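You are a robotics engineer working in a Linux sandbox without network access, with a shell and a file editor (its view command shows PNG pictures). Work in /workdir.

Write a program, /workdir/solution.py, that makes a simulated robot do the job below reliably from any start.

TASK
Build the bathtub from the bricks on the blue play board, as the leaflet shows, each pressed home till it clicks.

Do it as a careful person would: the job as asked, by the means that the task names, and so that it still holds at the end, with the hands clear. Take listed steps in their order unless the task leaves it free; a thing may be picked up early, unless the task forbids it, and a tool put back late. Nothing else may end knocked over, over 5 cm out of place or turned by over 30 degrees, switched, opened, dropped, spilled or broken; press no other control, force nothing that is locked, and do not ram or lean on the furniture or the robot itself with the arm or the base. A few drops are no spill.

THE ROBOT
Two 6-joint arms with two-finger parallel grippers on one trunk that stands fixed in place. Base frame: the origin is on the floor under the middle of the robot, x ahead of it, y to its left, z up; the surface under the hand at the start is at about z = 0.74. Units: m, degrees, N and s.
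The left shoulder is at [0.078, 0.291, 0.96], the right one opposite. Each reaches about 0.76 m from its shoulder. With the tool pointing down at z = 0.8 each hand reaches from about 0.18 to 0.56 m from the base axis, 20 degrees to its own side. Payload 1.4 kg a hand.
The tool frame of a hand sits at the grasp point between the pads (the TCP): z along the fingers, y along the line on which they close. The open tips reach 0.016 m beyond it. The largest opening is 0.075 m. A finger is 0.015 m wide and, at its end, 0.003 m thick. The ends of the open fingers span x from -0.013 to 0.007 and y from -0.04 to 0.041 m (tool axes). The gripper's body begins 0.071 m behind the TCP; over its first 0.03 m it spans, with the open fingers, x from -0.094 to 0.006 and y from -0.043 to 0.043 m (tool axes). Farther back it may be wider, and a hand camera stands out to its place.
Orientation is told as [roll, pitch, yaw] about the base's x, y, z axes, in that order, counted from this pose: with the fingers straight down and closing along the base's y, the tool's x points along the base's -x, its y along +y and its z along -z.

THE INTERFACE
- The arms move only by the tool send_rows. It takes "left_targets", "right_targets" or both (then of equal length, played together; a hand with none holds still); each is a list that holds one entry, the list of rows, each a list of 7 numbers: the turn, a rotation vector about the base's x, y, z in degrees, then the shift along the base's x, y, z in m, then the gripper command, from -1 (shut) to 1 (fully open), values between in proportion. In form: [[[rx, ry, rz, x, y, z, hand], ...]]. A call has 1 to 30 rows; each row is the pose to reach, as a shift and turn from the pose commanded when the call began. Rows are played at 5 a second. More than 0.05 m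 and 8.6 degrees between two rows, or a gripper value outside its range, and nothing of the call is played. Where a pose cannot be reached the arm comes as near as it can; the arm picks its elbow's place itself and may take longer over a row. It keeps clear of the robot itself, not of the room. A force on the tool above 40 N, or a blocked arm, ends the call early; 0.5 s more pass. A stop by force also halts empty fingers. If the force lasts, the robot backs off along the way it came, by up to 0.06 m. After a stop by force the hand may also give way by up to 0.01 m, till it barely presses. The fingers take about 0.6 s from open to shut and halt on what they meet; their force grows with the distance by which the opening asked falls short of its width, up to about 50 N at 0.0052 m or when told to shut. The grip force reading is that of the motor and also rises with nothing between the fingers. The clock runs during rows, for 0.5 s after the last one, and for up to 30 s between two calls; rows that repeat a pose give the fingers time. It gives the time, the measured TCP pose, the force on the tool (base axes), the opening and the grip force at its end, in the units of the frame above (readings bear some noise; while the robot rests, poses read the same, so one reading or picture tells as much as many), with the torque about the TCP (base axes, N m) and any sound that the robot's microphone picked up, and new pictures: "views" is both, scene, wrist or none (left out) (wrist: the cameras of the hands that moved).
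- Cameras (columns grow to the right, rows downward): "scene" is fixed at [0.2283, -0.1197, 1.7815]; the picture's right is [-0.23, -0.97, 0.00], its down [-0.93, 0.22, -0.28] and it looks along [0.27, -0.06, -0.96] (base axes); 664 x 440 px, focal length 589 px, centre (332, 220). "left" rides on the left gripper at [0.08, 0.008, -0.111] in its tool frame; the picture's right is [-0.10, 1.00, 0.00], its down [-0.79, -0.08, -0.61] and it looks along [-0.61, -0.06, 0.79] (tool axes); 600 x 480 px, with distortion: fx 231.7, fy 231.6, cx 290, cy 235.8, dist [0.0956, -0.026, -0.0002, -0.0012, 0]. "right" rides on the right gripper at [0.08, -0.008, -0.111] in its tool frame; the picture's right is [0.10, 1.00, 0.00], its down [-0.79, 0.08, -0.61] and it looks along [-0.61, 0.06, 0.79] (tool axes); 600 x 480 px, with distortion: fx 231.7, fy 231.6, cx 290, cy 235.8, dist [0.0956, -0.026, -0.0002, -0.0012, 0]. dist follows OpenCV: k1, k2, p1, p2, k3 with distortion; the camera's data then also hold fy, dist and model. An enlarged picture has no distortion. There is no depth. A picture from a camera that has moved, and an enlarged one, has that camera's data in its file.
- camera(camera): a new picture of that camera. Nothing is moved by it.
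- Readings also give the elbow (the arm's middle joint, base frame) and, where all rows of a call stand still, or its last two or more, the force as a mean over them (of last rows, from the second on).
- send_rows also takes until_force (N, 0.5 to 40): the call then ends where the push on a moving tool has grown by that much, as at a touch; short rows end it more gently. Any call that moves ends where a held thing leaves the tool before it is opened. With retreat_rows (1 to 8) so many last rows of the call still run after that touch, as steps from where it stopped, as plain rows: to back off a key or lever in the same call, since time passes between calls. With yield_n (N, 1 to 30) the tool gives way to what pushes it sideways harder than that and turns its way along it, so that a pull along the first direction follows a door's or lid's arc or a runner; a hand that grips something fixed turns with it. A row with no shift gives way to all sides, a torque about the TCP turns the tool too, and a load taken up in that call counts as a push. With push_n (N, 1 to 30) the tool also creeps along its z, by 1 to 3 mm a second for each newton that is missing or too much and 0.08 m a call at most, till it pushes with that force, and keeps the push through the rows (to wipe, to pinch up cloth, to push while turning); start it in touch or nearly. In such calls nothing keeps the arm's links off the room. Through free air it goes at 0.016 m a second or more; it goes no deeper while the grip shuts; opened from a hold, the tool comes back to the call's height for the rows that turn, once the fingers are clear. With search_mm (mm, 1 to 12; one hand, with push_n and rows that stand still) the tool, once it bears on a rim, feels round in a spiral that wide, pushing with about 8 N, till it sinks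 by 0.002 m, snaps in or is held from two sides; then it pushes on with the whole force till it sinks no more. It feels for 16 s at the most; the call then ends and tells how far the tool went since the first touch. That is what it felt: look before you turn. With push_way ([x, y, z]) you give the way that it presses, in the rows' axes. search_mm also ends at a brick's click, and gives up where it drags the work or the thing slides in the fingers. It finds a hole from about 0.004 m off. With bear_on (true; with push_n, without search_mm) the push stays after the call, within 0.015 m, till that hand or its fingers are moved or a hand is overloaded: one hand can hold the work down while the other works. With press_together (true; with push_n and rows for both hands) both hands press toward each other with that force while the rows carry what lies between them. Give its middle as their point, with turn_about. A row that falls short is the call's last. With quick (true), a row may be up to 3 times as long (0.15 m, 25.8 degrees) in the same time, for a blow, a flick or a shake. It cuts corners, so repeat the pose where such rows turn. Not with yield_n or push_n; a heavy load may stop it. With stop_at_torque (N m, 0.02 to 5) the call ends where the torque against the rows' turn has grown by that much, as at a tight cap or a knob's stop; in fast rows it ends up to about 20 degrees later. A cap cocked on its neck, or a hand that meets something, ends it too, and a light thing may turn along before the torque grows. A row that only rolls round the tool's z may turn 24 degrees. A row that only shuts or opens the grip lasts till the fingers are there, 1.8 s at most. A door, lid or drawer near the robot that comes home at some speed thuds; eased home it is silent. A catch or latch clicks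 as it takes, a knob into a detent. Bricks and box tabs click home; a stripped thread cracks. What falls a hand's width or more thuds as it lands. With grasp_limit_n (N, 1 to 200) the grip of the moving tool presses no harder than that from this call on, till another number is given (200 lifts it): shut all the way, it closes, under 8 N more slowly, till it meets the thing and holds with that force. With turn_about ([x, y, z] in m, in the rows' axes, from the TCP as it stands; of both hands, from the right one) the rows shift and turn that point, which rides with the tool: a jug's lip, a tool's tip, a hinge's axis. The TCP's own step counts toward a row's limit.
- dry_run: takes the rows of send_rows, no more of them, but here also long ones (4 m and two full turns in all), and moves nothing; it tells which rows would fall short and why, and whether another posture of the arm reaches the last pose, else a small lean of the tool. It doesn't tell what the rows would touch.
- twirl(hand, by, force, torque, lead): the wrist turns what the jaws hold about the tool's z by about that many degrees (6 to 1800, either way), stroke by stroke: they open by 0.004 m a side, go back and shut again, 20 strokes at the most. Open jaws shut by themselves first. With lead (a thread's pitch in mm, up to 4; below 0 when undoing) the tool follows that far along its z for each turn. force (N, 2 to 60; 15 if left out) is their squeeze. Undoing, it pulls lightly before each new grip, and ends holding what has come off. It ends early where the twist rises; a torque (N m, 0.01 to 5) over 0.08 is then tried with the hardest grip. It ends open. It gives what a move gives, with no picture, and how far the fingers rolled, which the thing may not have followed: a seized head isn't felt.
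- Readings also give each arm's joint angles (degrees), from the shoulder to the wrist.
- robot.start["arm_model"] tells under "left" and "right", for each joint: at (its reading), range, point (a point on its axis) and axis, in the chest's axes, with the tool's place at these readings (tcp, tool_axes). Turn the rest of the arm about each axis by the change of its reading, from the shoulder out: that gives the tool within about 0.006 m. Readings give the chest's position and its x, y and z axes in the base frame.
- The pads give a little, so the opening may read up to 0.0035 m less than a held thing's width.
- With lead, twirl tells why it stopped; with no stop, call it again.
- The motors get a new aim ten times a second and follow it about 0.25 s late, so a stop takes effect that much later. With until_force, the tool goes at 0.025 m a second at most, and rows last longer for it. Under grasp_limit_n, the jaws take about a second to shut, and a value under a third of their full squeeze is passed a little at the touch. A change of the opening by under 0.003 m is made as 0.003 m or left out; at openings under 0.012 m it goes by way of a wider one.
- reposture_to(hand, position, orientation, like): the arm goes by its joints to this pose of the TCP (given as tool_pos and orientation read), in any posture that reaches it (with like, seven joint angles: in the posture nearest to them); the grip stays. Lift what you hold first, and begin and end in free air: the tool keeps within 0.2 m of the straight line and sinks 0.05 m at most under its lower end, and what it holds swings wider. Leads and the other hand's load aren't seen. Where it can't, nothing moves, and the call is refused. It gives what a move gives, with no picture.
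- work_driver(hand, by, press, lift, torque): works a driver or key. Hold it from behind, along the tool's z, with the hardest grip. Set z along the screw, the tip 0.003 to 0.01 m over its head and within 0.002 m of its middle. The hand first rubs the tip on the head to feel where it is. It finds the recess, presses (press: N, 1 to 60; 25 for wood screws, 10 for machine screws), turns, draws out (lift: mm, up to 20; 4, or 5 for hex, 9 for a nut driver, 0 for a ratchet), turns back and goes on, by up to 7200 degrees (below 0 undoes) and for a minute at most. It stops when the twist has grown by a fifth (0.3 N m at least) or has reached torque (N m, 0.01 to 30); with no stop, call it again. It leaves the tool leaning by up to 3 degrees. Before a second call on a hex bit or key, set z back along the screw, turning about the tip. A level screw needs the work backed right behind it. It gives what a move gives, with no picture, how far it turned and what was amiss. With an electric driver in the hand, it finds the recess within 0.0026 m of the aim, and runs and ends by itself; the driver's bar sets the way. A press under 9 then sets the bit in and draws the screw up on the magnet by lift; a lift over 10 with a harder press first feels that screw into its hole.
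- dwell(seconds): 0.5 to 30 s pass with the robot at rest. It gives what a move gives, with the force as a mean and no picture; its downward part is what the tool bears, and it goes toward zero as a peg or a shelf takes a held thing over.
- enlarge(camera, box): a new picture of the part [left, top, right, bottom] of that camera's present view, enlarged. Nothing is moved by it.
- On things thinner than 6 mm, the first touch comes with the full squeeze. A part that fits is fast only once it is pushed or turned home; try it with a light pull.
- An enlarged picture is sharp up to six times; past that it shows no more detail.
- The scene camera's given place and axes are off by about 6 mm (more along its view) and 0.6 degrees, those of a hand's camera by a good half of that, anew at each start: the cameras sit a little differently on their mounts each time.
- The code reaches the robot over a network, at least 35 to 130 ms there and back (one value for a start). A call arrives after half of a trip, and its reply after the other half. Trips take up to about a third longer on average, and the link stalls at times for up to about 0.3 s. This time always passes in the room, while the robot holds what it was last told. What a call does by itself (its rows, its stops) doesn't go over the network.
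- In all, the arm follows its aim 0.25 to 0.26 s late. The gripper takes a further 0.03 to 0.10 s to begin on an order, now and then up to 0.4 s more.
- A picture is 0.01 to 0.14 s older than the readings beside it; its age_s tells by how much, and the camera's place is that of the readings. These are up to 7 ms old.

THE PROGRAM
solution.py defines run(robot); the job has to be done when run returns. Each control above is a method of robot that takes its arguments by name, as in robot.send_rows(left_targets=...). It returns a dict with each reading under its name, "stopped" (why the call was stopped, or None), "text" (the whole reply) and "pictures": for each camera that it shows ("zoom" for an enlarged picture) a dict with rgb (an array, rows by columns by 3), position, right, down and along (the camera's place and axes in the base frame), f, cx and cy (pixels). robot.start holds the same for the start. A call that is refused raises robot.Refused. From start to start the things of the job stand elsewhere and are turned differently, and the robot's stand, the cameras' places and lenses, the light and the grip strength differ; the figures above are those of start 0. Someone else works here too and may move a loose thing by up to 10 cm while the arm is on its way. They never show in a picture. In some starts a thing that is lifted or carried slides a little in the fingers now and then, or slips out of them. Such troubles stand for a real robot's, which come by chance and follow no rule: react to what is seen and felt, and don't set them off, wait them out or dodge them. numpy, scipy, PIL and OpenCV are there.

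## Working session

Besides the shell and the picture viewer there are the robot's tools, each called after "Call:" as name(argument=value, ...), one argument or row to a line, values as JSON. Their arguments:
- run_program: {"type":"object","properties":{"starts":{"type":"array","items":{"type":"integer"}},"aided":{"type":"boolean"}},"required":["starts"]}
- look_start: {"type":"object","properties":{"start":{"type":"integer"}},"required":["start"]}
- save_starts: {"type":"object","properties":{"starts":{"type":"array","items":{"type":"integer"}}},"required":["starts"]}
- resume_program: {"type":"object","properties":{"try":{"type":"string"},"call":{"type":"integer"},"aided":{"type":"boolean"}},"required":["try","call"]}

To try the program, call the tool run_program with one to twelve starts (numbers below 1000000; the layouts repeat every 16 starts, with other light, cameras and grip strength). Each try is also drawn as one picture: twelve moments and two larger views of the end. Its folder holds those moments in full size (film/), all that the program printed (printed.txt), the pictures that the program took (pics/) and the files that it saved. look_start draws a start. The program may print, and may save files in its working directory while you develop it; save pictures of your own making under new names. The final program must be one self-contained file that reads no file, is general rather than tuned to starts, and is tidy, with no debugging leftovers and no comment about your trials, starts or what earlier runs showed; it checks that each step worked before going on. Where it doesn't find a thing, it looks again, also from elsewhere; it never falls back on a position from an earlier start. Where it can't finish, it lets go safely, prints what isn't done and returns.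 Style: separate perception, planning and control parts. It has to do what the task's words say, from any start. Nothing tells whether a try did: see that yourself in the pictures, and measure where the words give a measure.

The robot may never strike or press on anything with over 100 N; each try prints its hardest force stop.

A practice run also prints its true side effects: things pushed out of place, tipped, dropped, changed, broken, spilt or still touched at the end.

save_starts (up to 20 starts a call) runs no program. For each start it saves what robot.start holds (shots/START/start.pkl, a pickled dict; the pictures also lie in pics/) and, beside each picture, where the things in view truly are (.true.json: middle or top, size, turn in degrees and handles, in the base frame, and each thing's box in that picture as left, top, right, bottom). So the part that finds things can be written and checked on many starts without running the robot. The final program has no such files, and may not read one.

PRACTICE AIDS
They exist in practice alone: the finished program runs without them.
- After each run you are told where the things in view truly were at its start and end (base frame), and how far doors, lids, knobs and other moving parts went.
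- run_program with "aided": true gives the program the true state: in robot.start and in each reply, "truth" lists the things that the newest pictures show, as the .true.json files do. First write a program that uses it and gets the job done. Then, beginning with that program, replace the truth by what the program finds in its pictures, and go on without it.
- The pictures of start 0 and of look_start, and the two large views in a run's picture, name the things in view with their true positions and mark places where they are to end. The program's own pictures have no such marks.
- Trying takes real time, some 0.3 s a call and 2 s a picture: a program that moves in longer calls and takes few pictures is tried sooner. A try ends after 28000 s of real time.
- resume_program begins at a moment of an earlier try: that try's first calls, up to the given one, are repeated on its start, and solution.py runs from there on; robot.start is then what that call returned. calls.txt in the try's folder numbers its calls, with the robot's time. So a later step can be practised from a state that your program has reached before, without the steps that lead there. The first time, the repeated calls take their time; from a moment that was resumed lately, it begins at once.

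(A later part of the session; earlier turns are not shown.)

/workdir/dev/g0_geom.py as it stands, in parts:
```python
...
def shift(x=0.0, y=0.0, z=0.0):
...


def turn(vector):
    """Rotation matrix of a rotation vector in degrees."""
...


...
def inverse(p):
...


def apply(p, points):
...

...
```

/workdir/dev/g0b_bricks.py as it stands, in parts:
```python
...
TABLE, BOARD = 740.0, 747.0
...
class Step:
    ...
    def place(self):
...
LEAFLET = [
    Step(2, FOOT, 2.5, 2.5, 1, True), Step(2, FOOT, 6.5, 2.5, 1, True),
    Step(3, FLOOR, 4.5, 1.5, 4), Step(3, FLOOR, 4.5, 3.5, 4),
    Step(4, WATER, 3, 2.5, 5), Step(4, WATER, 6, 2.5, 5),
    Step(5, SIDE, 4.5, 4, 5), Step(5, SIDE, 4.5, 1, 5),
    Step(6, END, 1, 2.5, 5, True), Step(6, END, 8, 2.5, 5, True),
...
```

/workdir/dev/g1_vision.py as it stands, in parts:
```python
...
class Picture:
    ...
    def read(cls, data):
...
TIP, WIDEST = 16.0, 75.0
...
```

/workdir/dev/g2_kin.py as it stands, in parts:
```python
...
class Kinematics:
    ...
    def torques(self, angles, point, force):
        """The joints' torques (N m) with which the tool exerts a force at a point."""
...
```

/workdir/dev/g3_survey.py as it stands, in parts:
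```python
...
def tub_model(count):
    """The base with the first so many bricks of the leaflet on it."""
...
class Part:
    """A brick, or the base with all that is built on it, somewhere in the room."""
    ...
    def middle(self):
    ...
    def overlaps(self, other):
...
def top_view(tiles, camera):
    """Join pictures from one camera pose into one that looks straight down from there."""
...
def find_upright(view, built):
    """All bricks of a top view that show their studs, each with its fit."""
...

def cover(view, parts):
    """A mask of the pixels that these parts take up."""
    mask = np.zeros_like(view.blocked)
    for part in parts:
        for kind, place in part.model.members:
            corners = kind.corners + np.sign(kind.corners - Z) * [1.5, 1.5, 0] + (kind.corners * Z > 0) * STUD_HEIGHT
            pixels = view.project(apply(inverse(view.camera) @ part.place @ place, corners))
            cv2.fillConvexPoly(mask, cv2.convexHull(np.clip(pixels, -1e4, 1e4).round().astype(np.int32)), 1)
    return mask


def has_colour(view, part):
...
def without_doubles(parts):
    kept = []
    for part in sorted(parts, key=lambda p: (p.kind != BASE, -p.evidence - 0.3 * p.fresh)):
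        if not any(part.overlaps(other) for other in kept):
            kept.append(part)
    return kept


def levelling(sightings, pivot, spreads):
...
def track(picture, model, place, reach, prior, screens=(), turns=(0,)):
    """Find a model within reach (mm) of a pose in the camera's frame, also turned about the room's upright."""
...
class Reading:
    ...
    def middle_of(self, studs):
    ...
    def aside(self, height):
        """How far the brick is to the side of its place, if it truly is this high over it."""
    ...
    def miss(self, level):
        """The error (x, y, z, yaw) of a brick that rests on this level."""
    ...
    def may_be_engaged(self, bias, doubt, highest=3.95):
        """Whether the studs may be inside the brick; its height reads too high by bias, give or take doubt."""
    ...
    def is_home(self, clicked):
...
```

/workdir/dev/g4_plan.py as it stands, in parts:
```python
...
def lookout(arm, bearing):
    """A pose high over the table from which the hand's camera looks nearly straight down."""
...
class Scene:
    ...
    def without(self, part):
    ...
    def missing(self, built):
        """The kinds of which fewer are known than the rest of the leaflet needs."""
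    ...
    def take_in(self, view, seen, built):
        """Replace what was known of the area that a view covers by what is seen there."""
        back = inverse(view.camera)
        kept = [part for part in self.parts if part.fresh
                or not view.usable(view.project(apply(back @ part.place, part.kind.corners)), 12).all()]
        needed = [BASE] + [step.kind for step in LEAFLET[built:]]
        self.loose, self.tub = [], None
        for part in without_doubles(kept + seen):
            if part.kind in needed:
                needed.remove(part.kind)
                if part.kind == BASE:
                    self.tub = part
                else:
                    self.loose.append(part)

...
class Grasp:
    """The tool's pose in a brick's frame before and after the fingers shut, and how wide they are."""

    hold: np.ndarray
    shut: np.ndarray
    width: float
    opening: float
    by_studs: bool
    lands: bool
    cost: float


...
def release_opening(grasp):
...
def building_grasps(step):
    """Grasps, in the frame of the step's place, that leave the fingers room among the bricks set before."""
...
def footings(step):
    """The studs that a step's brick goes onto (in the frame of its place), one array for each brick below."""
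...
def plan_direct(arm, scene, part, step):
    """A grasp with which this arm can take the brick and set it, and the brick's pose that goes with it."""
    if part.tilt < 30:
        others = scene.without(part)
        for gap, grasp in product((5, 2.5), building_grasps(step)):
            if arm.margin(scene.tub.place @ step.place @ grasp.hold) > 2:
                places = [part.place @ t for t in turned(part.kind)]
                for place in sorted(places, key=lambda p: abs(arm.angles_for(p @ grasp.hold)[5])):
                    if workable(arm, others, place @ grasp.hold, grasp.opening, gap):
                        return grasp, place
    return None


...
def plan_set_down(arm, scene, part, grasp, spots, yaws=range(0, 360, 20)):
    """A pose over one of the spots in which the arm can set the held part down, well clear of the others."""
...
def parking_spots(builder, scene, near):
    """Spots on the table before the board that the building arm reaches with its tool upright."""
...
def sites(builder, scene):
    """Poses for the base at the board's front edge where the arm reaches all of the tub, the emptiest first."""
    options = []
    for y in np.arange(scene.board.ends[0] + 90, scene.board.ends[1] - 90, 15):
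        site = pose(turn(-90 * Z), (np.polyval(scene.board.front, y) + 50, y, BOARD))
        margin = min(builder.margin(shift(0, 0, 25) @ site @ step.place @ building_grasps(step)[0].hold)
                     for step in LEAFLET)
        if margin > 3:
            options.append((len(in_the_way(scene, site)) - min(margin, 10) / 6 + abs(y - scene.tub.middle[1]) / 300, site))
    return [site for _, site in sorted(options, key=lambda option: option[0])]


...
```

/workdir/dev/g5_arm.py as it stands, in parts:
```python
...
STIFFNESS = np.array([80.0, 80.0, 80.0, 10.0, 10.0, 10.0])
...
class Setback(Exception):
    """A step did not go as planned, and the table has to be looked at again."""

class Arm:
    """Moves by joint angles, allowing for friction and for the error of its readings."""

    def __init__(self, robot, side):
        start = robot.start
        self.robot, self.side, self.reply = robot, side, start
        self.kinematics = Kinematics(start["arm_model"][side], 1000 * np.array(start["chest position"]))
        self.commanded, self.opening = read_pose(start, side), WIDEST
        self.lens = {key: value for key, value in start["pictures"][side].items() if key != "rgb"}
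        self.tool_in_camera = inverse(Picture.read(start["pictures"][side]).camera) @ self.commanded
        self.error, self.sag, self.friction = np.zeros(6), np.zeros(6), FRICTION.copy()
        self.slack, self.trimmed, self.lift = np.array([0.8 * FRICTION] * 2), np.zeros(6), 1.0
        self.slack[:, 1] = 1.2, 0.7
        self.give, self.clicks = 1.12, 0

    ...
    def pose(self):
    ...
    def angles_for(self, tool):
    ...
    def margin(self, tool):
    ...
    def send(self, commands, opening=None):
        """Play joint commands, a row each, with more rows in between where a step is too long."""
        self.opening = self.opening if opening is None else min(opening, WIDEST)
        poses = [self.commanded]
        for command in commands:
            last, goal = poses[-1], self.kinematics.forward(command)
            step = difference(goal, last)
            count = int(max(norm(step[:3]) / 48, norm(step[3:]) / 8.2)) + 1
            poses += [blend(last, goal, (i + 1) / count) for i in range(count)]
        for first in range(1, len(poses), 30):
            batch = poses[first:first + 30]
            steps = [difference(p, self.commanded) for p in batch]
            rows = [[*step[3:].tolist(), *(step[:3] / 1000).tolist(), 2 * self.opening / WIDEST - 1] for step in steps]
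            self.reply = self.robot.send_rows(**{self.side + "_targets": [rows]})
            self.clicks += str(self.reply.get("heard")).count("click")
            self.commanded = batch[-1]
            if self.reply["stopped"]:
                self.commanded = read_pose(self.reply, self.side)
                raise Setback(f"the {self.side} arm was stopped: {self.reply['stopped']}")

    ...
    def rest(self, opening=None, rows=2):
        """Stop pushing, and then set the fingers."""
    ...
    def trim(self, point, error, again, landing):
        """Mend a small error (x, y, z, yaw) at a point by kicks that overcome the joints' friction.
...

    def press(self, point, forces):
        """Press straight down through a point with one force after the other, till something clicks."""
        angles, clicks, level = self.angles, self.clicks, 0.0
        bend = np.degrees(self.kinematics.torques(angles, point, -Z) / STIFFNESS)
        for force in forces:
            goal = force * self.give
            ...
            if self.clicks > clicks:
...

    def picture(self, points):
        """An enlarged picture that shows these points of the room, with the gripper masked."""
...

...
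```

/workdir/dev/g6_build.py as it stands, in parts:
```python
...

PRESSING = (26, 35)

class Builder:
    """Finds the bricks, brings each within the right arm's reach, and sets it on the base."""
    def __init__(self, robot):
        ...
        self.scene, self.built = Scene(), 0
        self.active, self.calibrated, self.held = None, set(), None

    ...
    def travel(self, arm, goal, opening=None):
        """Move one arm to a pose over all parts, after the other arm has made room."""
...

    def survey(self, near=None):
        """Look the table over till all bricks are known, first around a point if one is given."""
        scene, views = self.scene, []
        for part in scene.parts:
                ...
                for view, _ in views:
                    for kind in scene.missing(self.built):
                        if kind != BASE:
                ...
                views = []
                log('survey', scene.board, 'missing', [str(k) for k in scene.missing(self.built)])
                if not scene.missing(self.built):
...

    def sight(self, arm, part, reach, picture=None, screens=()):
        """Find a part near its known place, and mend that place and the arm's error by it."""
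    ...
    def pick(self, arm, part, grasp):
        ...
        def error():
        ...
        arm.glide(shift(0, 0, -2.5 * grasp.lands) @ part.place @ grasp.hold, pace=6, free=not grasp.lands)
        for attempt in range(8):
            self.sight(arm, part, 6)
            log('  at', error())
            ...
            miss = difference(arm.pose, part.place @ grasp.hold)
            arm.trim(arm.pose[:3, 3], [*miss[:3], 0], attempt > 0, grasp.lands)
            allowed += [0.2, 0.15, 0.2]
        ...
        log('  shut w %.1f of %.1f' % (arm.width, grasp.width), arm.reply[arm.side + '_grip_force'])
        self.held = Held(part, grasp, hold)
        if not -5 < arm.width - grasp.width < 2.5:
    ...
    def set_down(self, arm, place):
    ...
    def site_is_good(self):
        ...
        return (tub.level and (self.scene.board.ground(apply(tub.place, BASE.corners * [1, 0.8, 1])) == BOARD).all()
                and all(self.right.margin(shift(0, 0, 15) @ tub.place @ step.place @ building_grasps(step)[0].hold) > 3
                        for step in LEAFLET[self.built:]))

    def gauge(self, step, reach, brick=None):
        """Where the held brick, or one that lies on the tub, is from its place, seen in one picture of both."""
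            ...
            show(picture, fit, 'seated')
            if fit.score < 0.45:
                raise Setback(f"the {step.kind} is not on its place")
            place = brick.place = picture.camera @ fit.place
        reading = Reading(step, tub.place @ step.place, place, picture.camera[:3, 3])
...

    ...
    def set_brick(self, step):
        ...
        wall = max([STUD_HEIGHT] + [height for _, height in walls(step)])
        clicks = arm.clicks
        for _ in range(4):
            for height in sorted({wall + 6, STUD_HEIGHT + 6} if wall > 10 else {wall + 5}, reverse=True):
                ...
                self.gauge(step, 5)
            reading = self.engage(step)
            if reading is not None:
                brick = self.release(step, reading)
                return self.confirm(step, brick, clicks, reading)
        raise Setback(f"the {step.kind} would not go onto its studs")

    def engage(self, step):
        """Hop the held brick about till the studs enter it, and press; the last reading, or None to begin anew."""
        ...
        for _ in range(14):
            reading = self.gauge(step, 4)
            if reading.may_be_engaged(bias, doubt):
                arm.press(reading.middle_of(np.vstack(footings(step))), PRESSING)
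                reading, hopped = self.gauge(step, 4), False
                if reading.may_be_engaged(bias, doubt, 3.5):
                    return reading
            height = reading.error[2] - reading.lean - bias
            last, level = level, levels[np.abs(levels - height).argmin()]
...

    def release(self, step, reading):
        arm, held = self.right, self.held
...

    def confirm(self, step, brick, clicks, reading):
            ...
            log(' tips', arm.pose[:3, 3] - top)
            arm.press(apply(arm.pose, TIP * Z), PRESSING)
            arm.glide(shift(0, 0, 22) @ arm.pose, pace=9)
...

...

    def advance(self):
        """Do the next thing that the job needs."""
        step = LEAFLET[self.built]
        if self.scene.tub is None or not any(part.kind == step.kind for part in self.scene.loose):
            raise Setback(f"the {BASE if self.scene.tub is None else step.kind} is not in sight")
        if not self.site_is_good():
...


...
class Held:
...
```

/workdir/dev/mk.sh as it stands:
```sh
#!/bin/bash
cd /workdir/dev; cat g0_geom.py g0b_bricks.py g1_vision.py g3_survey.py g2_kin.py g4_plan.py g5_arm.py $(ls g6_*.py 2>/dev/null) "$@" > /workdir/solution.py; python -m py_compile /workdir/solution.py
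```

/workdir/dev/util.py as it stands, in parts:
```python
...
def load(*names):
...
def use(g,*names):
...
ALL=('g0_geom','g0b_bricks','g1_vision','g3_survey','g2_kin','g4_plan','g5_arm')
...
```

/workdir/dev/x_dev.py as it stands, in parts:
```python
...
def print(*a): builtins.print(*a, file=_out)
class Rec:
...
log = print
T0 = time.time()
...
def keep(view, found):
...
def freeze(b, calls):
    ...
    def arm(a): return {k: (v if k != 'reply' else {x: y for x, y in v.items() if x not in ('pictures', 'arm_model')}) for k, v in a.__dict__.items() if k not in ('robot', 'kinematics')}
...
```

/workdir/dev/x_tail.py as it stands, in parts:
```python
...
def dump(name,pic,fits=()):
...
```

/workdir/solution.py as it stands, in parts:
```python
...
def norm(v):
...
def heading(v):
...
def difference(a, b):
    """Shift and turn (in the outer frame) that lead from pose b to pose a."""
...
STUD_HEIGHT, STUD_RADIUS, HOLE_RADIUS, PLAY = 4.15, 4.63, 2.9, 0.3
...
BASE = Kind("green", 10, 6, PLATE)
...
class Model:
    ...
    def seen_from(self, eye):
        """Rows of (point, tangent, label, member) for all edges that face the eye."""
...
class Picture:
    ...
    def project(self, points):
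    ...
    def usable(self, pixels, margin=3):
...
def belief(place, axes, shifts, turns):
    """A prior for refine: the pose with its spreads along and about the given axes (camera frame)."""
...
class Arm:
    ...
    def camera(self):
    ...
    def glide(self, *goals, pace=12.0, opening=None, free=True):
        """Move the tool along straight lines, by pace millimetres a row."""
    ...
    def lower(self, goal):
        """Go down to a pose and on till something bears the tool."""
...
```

```bash
cd /workdir/dev; python - <<'E'
import re
s=open('g5_arm.py').read()
a=s.index('    def press(self'); b=s.index('    def picture(self')
s=s[:a]+'''    def press(self, point, force, righting=(0, 0, 0)):
        """Press straight down through a point for a moment, while the tool turns about it by righting."""
        angles, tool, pivot = self.angles, self.pose, shift(*point)
        change = self.angles_for(pivot @ pose(turn(righting)) @ inverse(pivot) @ tool) - self.angles_for(tool)
        change += self.friction * np.clip(change / 0.2, -1, 1) * [1, 0, 0, 0, 1, 1]
        bend = np.degrees(self.kinematics.torques(angles, point, -force * Z) / STIFFNESS)
        try:
            self.send([angles + self.sag + change + share * bend for share in (0.3, 0.6, 0.85, 1, 1, 1, 0.5, 0.05)])
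        except Stopped as e:
            log('  press stopped', str(e)[30:90])
            self.rest(rows=1)
        log('press', force, 'right', np.array(righting), 'dq', self.angles - angles, self.reply.get('heard'))

'''+s[b:]
s=s.replace('''class Arm:
''','''class Stopped(Setback):
    """The robot ended a move by itself, as it does when something holds the tool back."""


class Arm:
''')
s=s.replace('raise Setback(f"the {self.side} arm was stopped','raise Stopped(f"the {self.side} arm was stopped')
s=s.replace('self.give, self.clicks = 1.12, 0','self.clicks = 0')
s=s.replace('''            self.commanded = batch[-1]
''','''            if self.reply.get('heard') or 'held' in str(self.reply['stopped']): log('  HEARD', self.reply.get('heard'), self.reply['stopped'])
            self.commanded = batch[-1]
''')
open('g5_arm.py','w').write(s)

s=open('g6_build.py').read()
s=s.replace('PRESSING = (26, 35)','PRESSING = (29, 38)')
s=s.replace("log('survey', scene.board, 'missing'","log('survey', 'missing'")
s=s.replace("arm.trim(arm.pose[:3, 3], [*miss[:3], 0], attempt > 0, grasp.lands)","arm.trim(arm.pose[:3, 3], 0.7 * np.r_[miss[:3], 0], False, grasp.lands)")
s=s.replace("for attempt in range(8):\n            self.sight(arm, part, 6)","for _ in range(8):\n            self.sight(arm, part, 6)")
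s=s.replace('''                arm.press(reading.middle_of(np.vstack(footings(step))), PRESSING)
                reading, hopped = self.gauge(step, 4), False
                if reading.may_be_engaged(bias, doubt, 3.5):
                    return reading
''','''                for force in PRESSING:
                    arm.press(reading.middle_of(np.vstack(footings(step))), force, -reading.error[3:])
                    reading, hopped = self.gauge(step, 4), False
                    if arm.clicks > clicks or not reading.may_be_engaged(bias, doubt):
                        break
                if arm.clicks > clicks or reading.may_be_engaged(bias, doubt, 3.5):
                    return reading
''')
s=s.replace("    def engage(self, step):","    def engage(self, step, clicks):").replace("self.engage(step)","self.engage(step, clicks)")
s=s.replace('''            reading = self.gauge(step, 4)
            if reading.may_be_engaged(bias, doubt):
''','''            reading = self.gauge(step, 4)
            if arm.clicks > clicks:
                return reading
            if reading.may_be_engaged(bias, doubt):
''')
s=s.replace("arm.press(apply(arm.pose, TIP * Z), PRESSING)","arm.press(apply(arm.pose, TIP * Z), PRESSING[1])")
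open('g6_build.py','w').write(s)
E
grep -n "shut w" /workdir/runs/028_start5/out.txt; cat > /tmp/m.py <<'E'
import sys; sys.path.insert(0,'/workdir/dev')
from util import *
use(globals(),*ALL)
class R: pass
r=R(); r.start=pickle.load(open('/workdir/shots/0/start.pkl','rb')); arm=Arm(r,'right'); print(arm.kinematics.foot)
for y in range(-480,-90,30):
    site=pose(turn(-90*Z),(490,y,BOARD))
    m=[arm.margin(shift(0,0,25)@site@s.place@building_grasps(s)[0].hold) for s in LEAFLET]
    j=[arm.angles_for(site@s.place@building_grasps(s)[0].hold)[2] for s in LEAFLET]
    print(y,np.array(m).round().astype(int),round(min(j)))
E
ls /workdir/shots | head -30 | tr '\n' ' '; python /tmp/m.py
```

```text
12:  shut w 30.9 of 31.4 50.6
19:  shut w 30.6 of 31.4 51.4
30:  shut w 56.1 of 57.3 51.7
40:  shut w 30.6 of 31.4 51.3
50:  shut w 30.6 of 31.4 51.2
77:  shut w 62.6 of 63.4 51.0
87:  shut w 30.6 of 31.4 51.1
112:  shut w 30.9 of 31.4 50.6
141:  shut w 30.6 of 31.4 50.8
153:  shut w 56.1 of 57.3 51.0
178:  shut w 30.9 of 31.4 51.4
0 1 10 11 12 13 14 15 2 3 4 5 6 7 8 9 [  60. -300.]
-480 [ 24  13  10   6  18  10  14  26  20  -4  16   8   5  -7 -31  11 -12 -14] 14
-450 [ 26  20  13  14  21  16  18  28  22   9  19  14  11   6 -19  16  -2  -7] 14
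-420 [27 23 17 18 23 19 21 31 23 15 21 17 14 12 -9 19  7  3] 14
-390 [28 26 21 20 24 22 24 32 24 18 22 19 17 15 -3 21 11  7] 31
-360 [29 27 25 21 25 23 25 33 24 20 23 21 18 18  7 23 14 10] 40
-330 [29 28 30 22 25 24 26 34 24 22 24 22 19 19 10 24 15 12] 45
-300 [29 29 34 22 25 25 27 34 23 23 24 23 20 20 12 25 17 13] 48
-270 [28 29 37 22 24 25 28 30 22 24 23 23 20 21 13 26 17 13] 50
-240 [27 29 36 21 23 25 26 25 20 24 22 22 20 21 13 26 17 13] 50
-210 [26 28 35 20 22 24 22 21 18 24 21 22 19 21 13 26 17 13] 49
-180 [23 27 33 18 19 23 18 17 15 23 19 20 18 20 12 25 16 12] 47
-150 [20 26 31 14 16 21 15 13  9 22 16 18 16 19  9 24 15 10] 40
-120 [13 24 28  6 10 18 11  9 -4 20 11 16 13 17  5 23 13  8] 21
```

```bash
cd /workdir/dev; python - <<'E'
s=open('g3_survey.py').read()
s=s.replace('''def cover(view, parts):''','''def find_again(view, part):
    """A known part, if the view shows it at or near its place."""
    back = inverse(view.camera)
    place = back @ part.place
    fit = track(view, part.model, place, 14, belief(place, back[:3, :3], (10, 10, 3), (1, 1, 4)))
    evidence = fit.support.sum() / len(part.model.seen_from(inverse(fit.place)[:3, 3]))
    again = Part(part.kind, view.camera @ fit.place, part.model, evidence - 0.1, part.level, True, view)
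    if part.level:
        sight = again.middle - view.camera[:3, 3]
        again.place = shift(*sight * (part.middle[2] - again.middle[2]) / sight[2]) @ again.place
    return [again] if evidence > 0.55 and (part.kind == BASE or has_colour(view, again)) else []


def cover(view, parts):''')
open('g3_survey.py','w').write(s)

s=open('g4_plan.py').read()
s=s.replace('''        kept = [part for part in self.parts if part.fresh
                or not view.usable(view.project(apply(back @ part.place, part.kind.corners)), 12).all()]
''','''        kept = []
        for part in self.parts:
            if part.fresh or not view.usable(view.project(apply(back @ part.place, part.kind.corners)), 12).all():
                kept.append(part)
            elif not any(part.kind == other.kind and part.overlaps(other) for other in seen):
                kept += find_again(view, part)
''')
s=s.replace("min(margin, 10) / 6","min(margin, 12) / 3")
s=s.replace("product((5, 2.5), building_grasps(step))","product((5, 2.5, 1.2), building_grasps(step))")
open('g4_plan.py','w').write(s)

s=open('g6_build.py').read()
s=s.replace("self.active, self.calibrated, self.held = None, set(), None","self.active, self.calibrated, self.held, self.seated = None, set(), None, None")
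s=s.replace("building_grasps(step)[0].hold) > 3","building_grasps(step)[0].hold) > 1")
s=s.replace("self.held = Held(part, grasp, hold)","self.held = Held(part, grasp, hold, part.place)")
s=s.replace("    hold: np.ndarray\n","    hold: np.ndarray\n    origin: np.ndarray\n")
s=s.replace('''        clicks = arm.clicks
        for _ in range(4):''','''        arm.clicks = 0
        for _ in range(4):''')
s=s.replace('''            reading = self.engage(step, clicks)
            if reading is not None:
                brick = self.release(step, reading)
                return self.confirm(step, brick, clicks, reading)
''','''            reading = self.engage(step)
            if reading is not None:
                self.release()
                return self.confirm(step, reading)
''')
s=s.replace("    def engage(self, step, clicks):","    def engage(self, step):").replace("arm.clicks > clicks or","arm.clicks or").replace("if arm.clicks > clicks:","if arm.clicks:")
a=s.index('    def release(self'); b=s.index('    def advance(self')
s=s[:a]+'''    def release(self):
        """Let go of the held brick at its place on the tub."""
        arm, held = self.right, self.held
        brick = self.seated = held.part
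        brick.place, brick.level, brick.view, self.held = arm.pose @ inverse(held.hold), False, None, None
        self.scene.loose.remove(brick)
        arm.rest(release_opening(held.grasp), rows=3)
        arm.glide(shift(0, 0, 26) @ arm.pose, pace=9)

    def confirm(self, step, reading=None):
        """Make sure that the brick at its place is home, pressing with the fingertips over each footing if need be."""
        arm, tub, brick = self.right, self.scene.tub, self.seated
        above = shift(0, 0, 30) @ step.place @ building_grasps(step)[0].hold
        if reading is None:
            self.travel(arm, pose(position=tub.place[:3, 3]) @ pose(tub.place[:3, :3]) @ above)
            reading = self.gauge(step, 12, brick)
        for studs in footings(step) * 3:
            if reading.is_home(arm.clicks > 0):
                self.built, self.seated = self.built + 1, None
                tub.model = tub_model(self.built)
                log('DONE', self.built, 'clicks', arm.clicks, 't', arm.reply['time'], 'call', arm.robot.calls, 'rt %.0f' % (time.time() - T0))
                return
            if norm(reading.aside(np.clip(reading.centred_height, 0, 5))) > 1.2 or reading.twist > 1.2:
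                self.scene.loose, self.seated = self.scene.loose + [brick], None
                return
            top = step.place @ shift(*studs.mean(0) + (step.kind.height + STUD_HEIGHT + TIP) * Z)
            arm.glide(pose(tub.place[:3, :3] @ above[:3, :3], (tub.place @ top)[:3, 3] + 14 * Z), opening=0)
            self.gauge(step, 6, brick)
            arm.lower(pose(tub.place[:3, :3] @ above[:3, :3], (tub.place @ top)[:3, 3]))
            log(' tips', arm.pose[:3, 3] - (tub.place @ top)[:3, 3])
            arm.press(apply(arm.pose, TIP * Z), PRESSING[1])
            arm.glide(shift(0, 0, 22) @ arm.pose, pace=9)
            reading = self.gauge(step, 6, brick)
        raise Setback(f"the {step.kind} would not go home")

    def recover(self):
        """After a setback: empty the hand, and look again around the place where it happened."""
        arm, held = self.active, self.held
        near = arm.pose[:3, 3]
        if held is not None and arm.width < held.grasp.width - 5:
            self.scene, self.held = self.scene.without(held.part), None
        elif held is not None:
            tub, step = self.scene.tub, LEAFLET[self.built]
            if tub is not None and norm(difference(arm.pose @ inverse(held.hold), tub.place @ step.place)[:3]) < 6:
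                return self.release()
            arm.glide(shift(0, 0, 25) @ arm.pose)
            place = plan_set_down(arm, self.scene, held.part, held.grasp, parking_spots(self.right, self.scene, near))
            self.set_down(arm, held.origin if place is None else place)
            near = held.part.middle
        self.survey(near)

'''+s[b:]
s=s.replace('''        if self.scene.tub is None or not any(part.kind == step.kind for part in self.scene.loose):
''','''        if self.seated is not None and self.scene.tub is not None:
            return self.confirm(step)
        if self.scene.tub is None or not any(part.kind == step.kind for part in self.scene.loose):
''')
s=s.replace('''            if fit.score < 0.45:
                raise Setback(f"the {step.kind} is not on its place")''','''            if fit.score < 0.45:
                self.seated = None
                raise Setback(f"the {step.kind} is not on its place")''')
s=s.replace("self.travel(arm, pose(position=tub.place[:3, 3]) @ pose(tub.place[:3, :3]) @ above)","self.travel(arm, tub.place @ above)")
s=s.replace("scene.missing(self.built)","scene.missing(self.built + (self.seated is not None))") if False else s
open('g6_build.py','w').write(s)
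E
cat > /tmp/e.py <<'E'
def run(robot):
    robot=Rec(robot); b=Builder(robot); b.start0=robot.start; fails=0; last=0
    try:
        b.survey(); trouble=False
        while b.built<18 and time.time()-T0<CAP and fails<4:
            try:
                if trouble: b.recover(); trouble=False
                if b.scene.tub is not None and b.seated is None: freeze(b,robot.calls)
                log('== call',robot.calls,'cpu %.0f rt %.0f'%(time.process_time(),time.time()-T0)); b.advance()
                if b.built>last:
                    last=b.built; fails=0
                    if last in (4,8,12,18) and int(os.getcwd().split('start')[-1])%3==0:
                        b.travel(b.right,lookout(b.right,heading(b.scene.tub.middle[:2]-b.right.kinematics.foot)),6); v=b.right.top_view(); keep(v,find_upright(v,last))
            except Setback as s: log('SETBACK',s,'call',robot.calls); trouble=True; fails+=1
    except Exception: log('CRASH',traceback.format_exc()[-900:])
    pickle.dump(robot.log,open('log.pkl','wb'))
CAP=5400
E
./mk.sh x_dev.py /tmp/e.py; python -m pyflakes ../solution.py 2>/dev/null | head
```

```text
(no output)
```

```bash
cd /workdir/dev; python - <<'E'
s=open('g6_build.py').read()
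a=s.index('    def survey(self'); b=s.index('    def sight(self')
t=s[a:b].replace("self.built","used").replace("scene, views = self.scene, []","scene, views, used = self.scene, [], self.built + (self.seated is not None)")
s=s[:a]+t+s[b:]
open('g6_build.py','w').write(s)
E
./mk.sh x_dev.py /tmp/e.py
```

```text
(no output)
```

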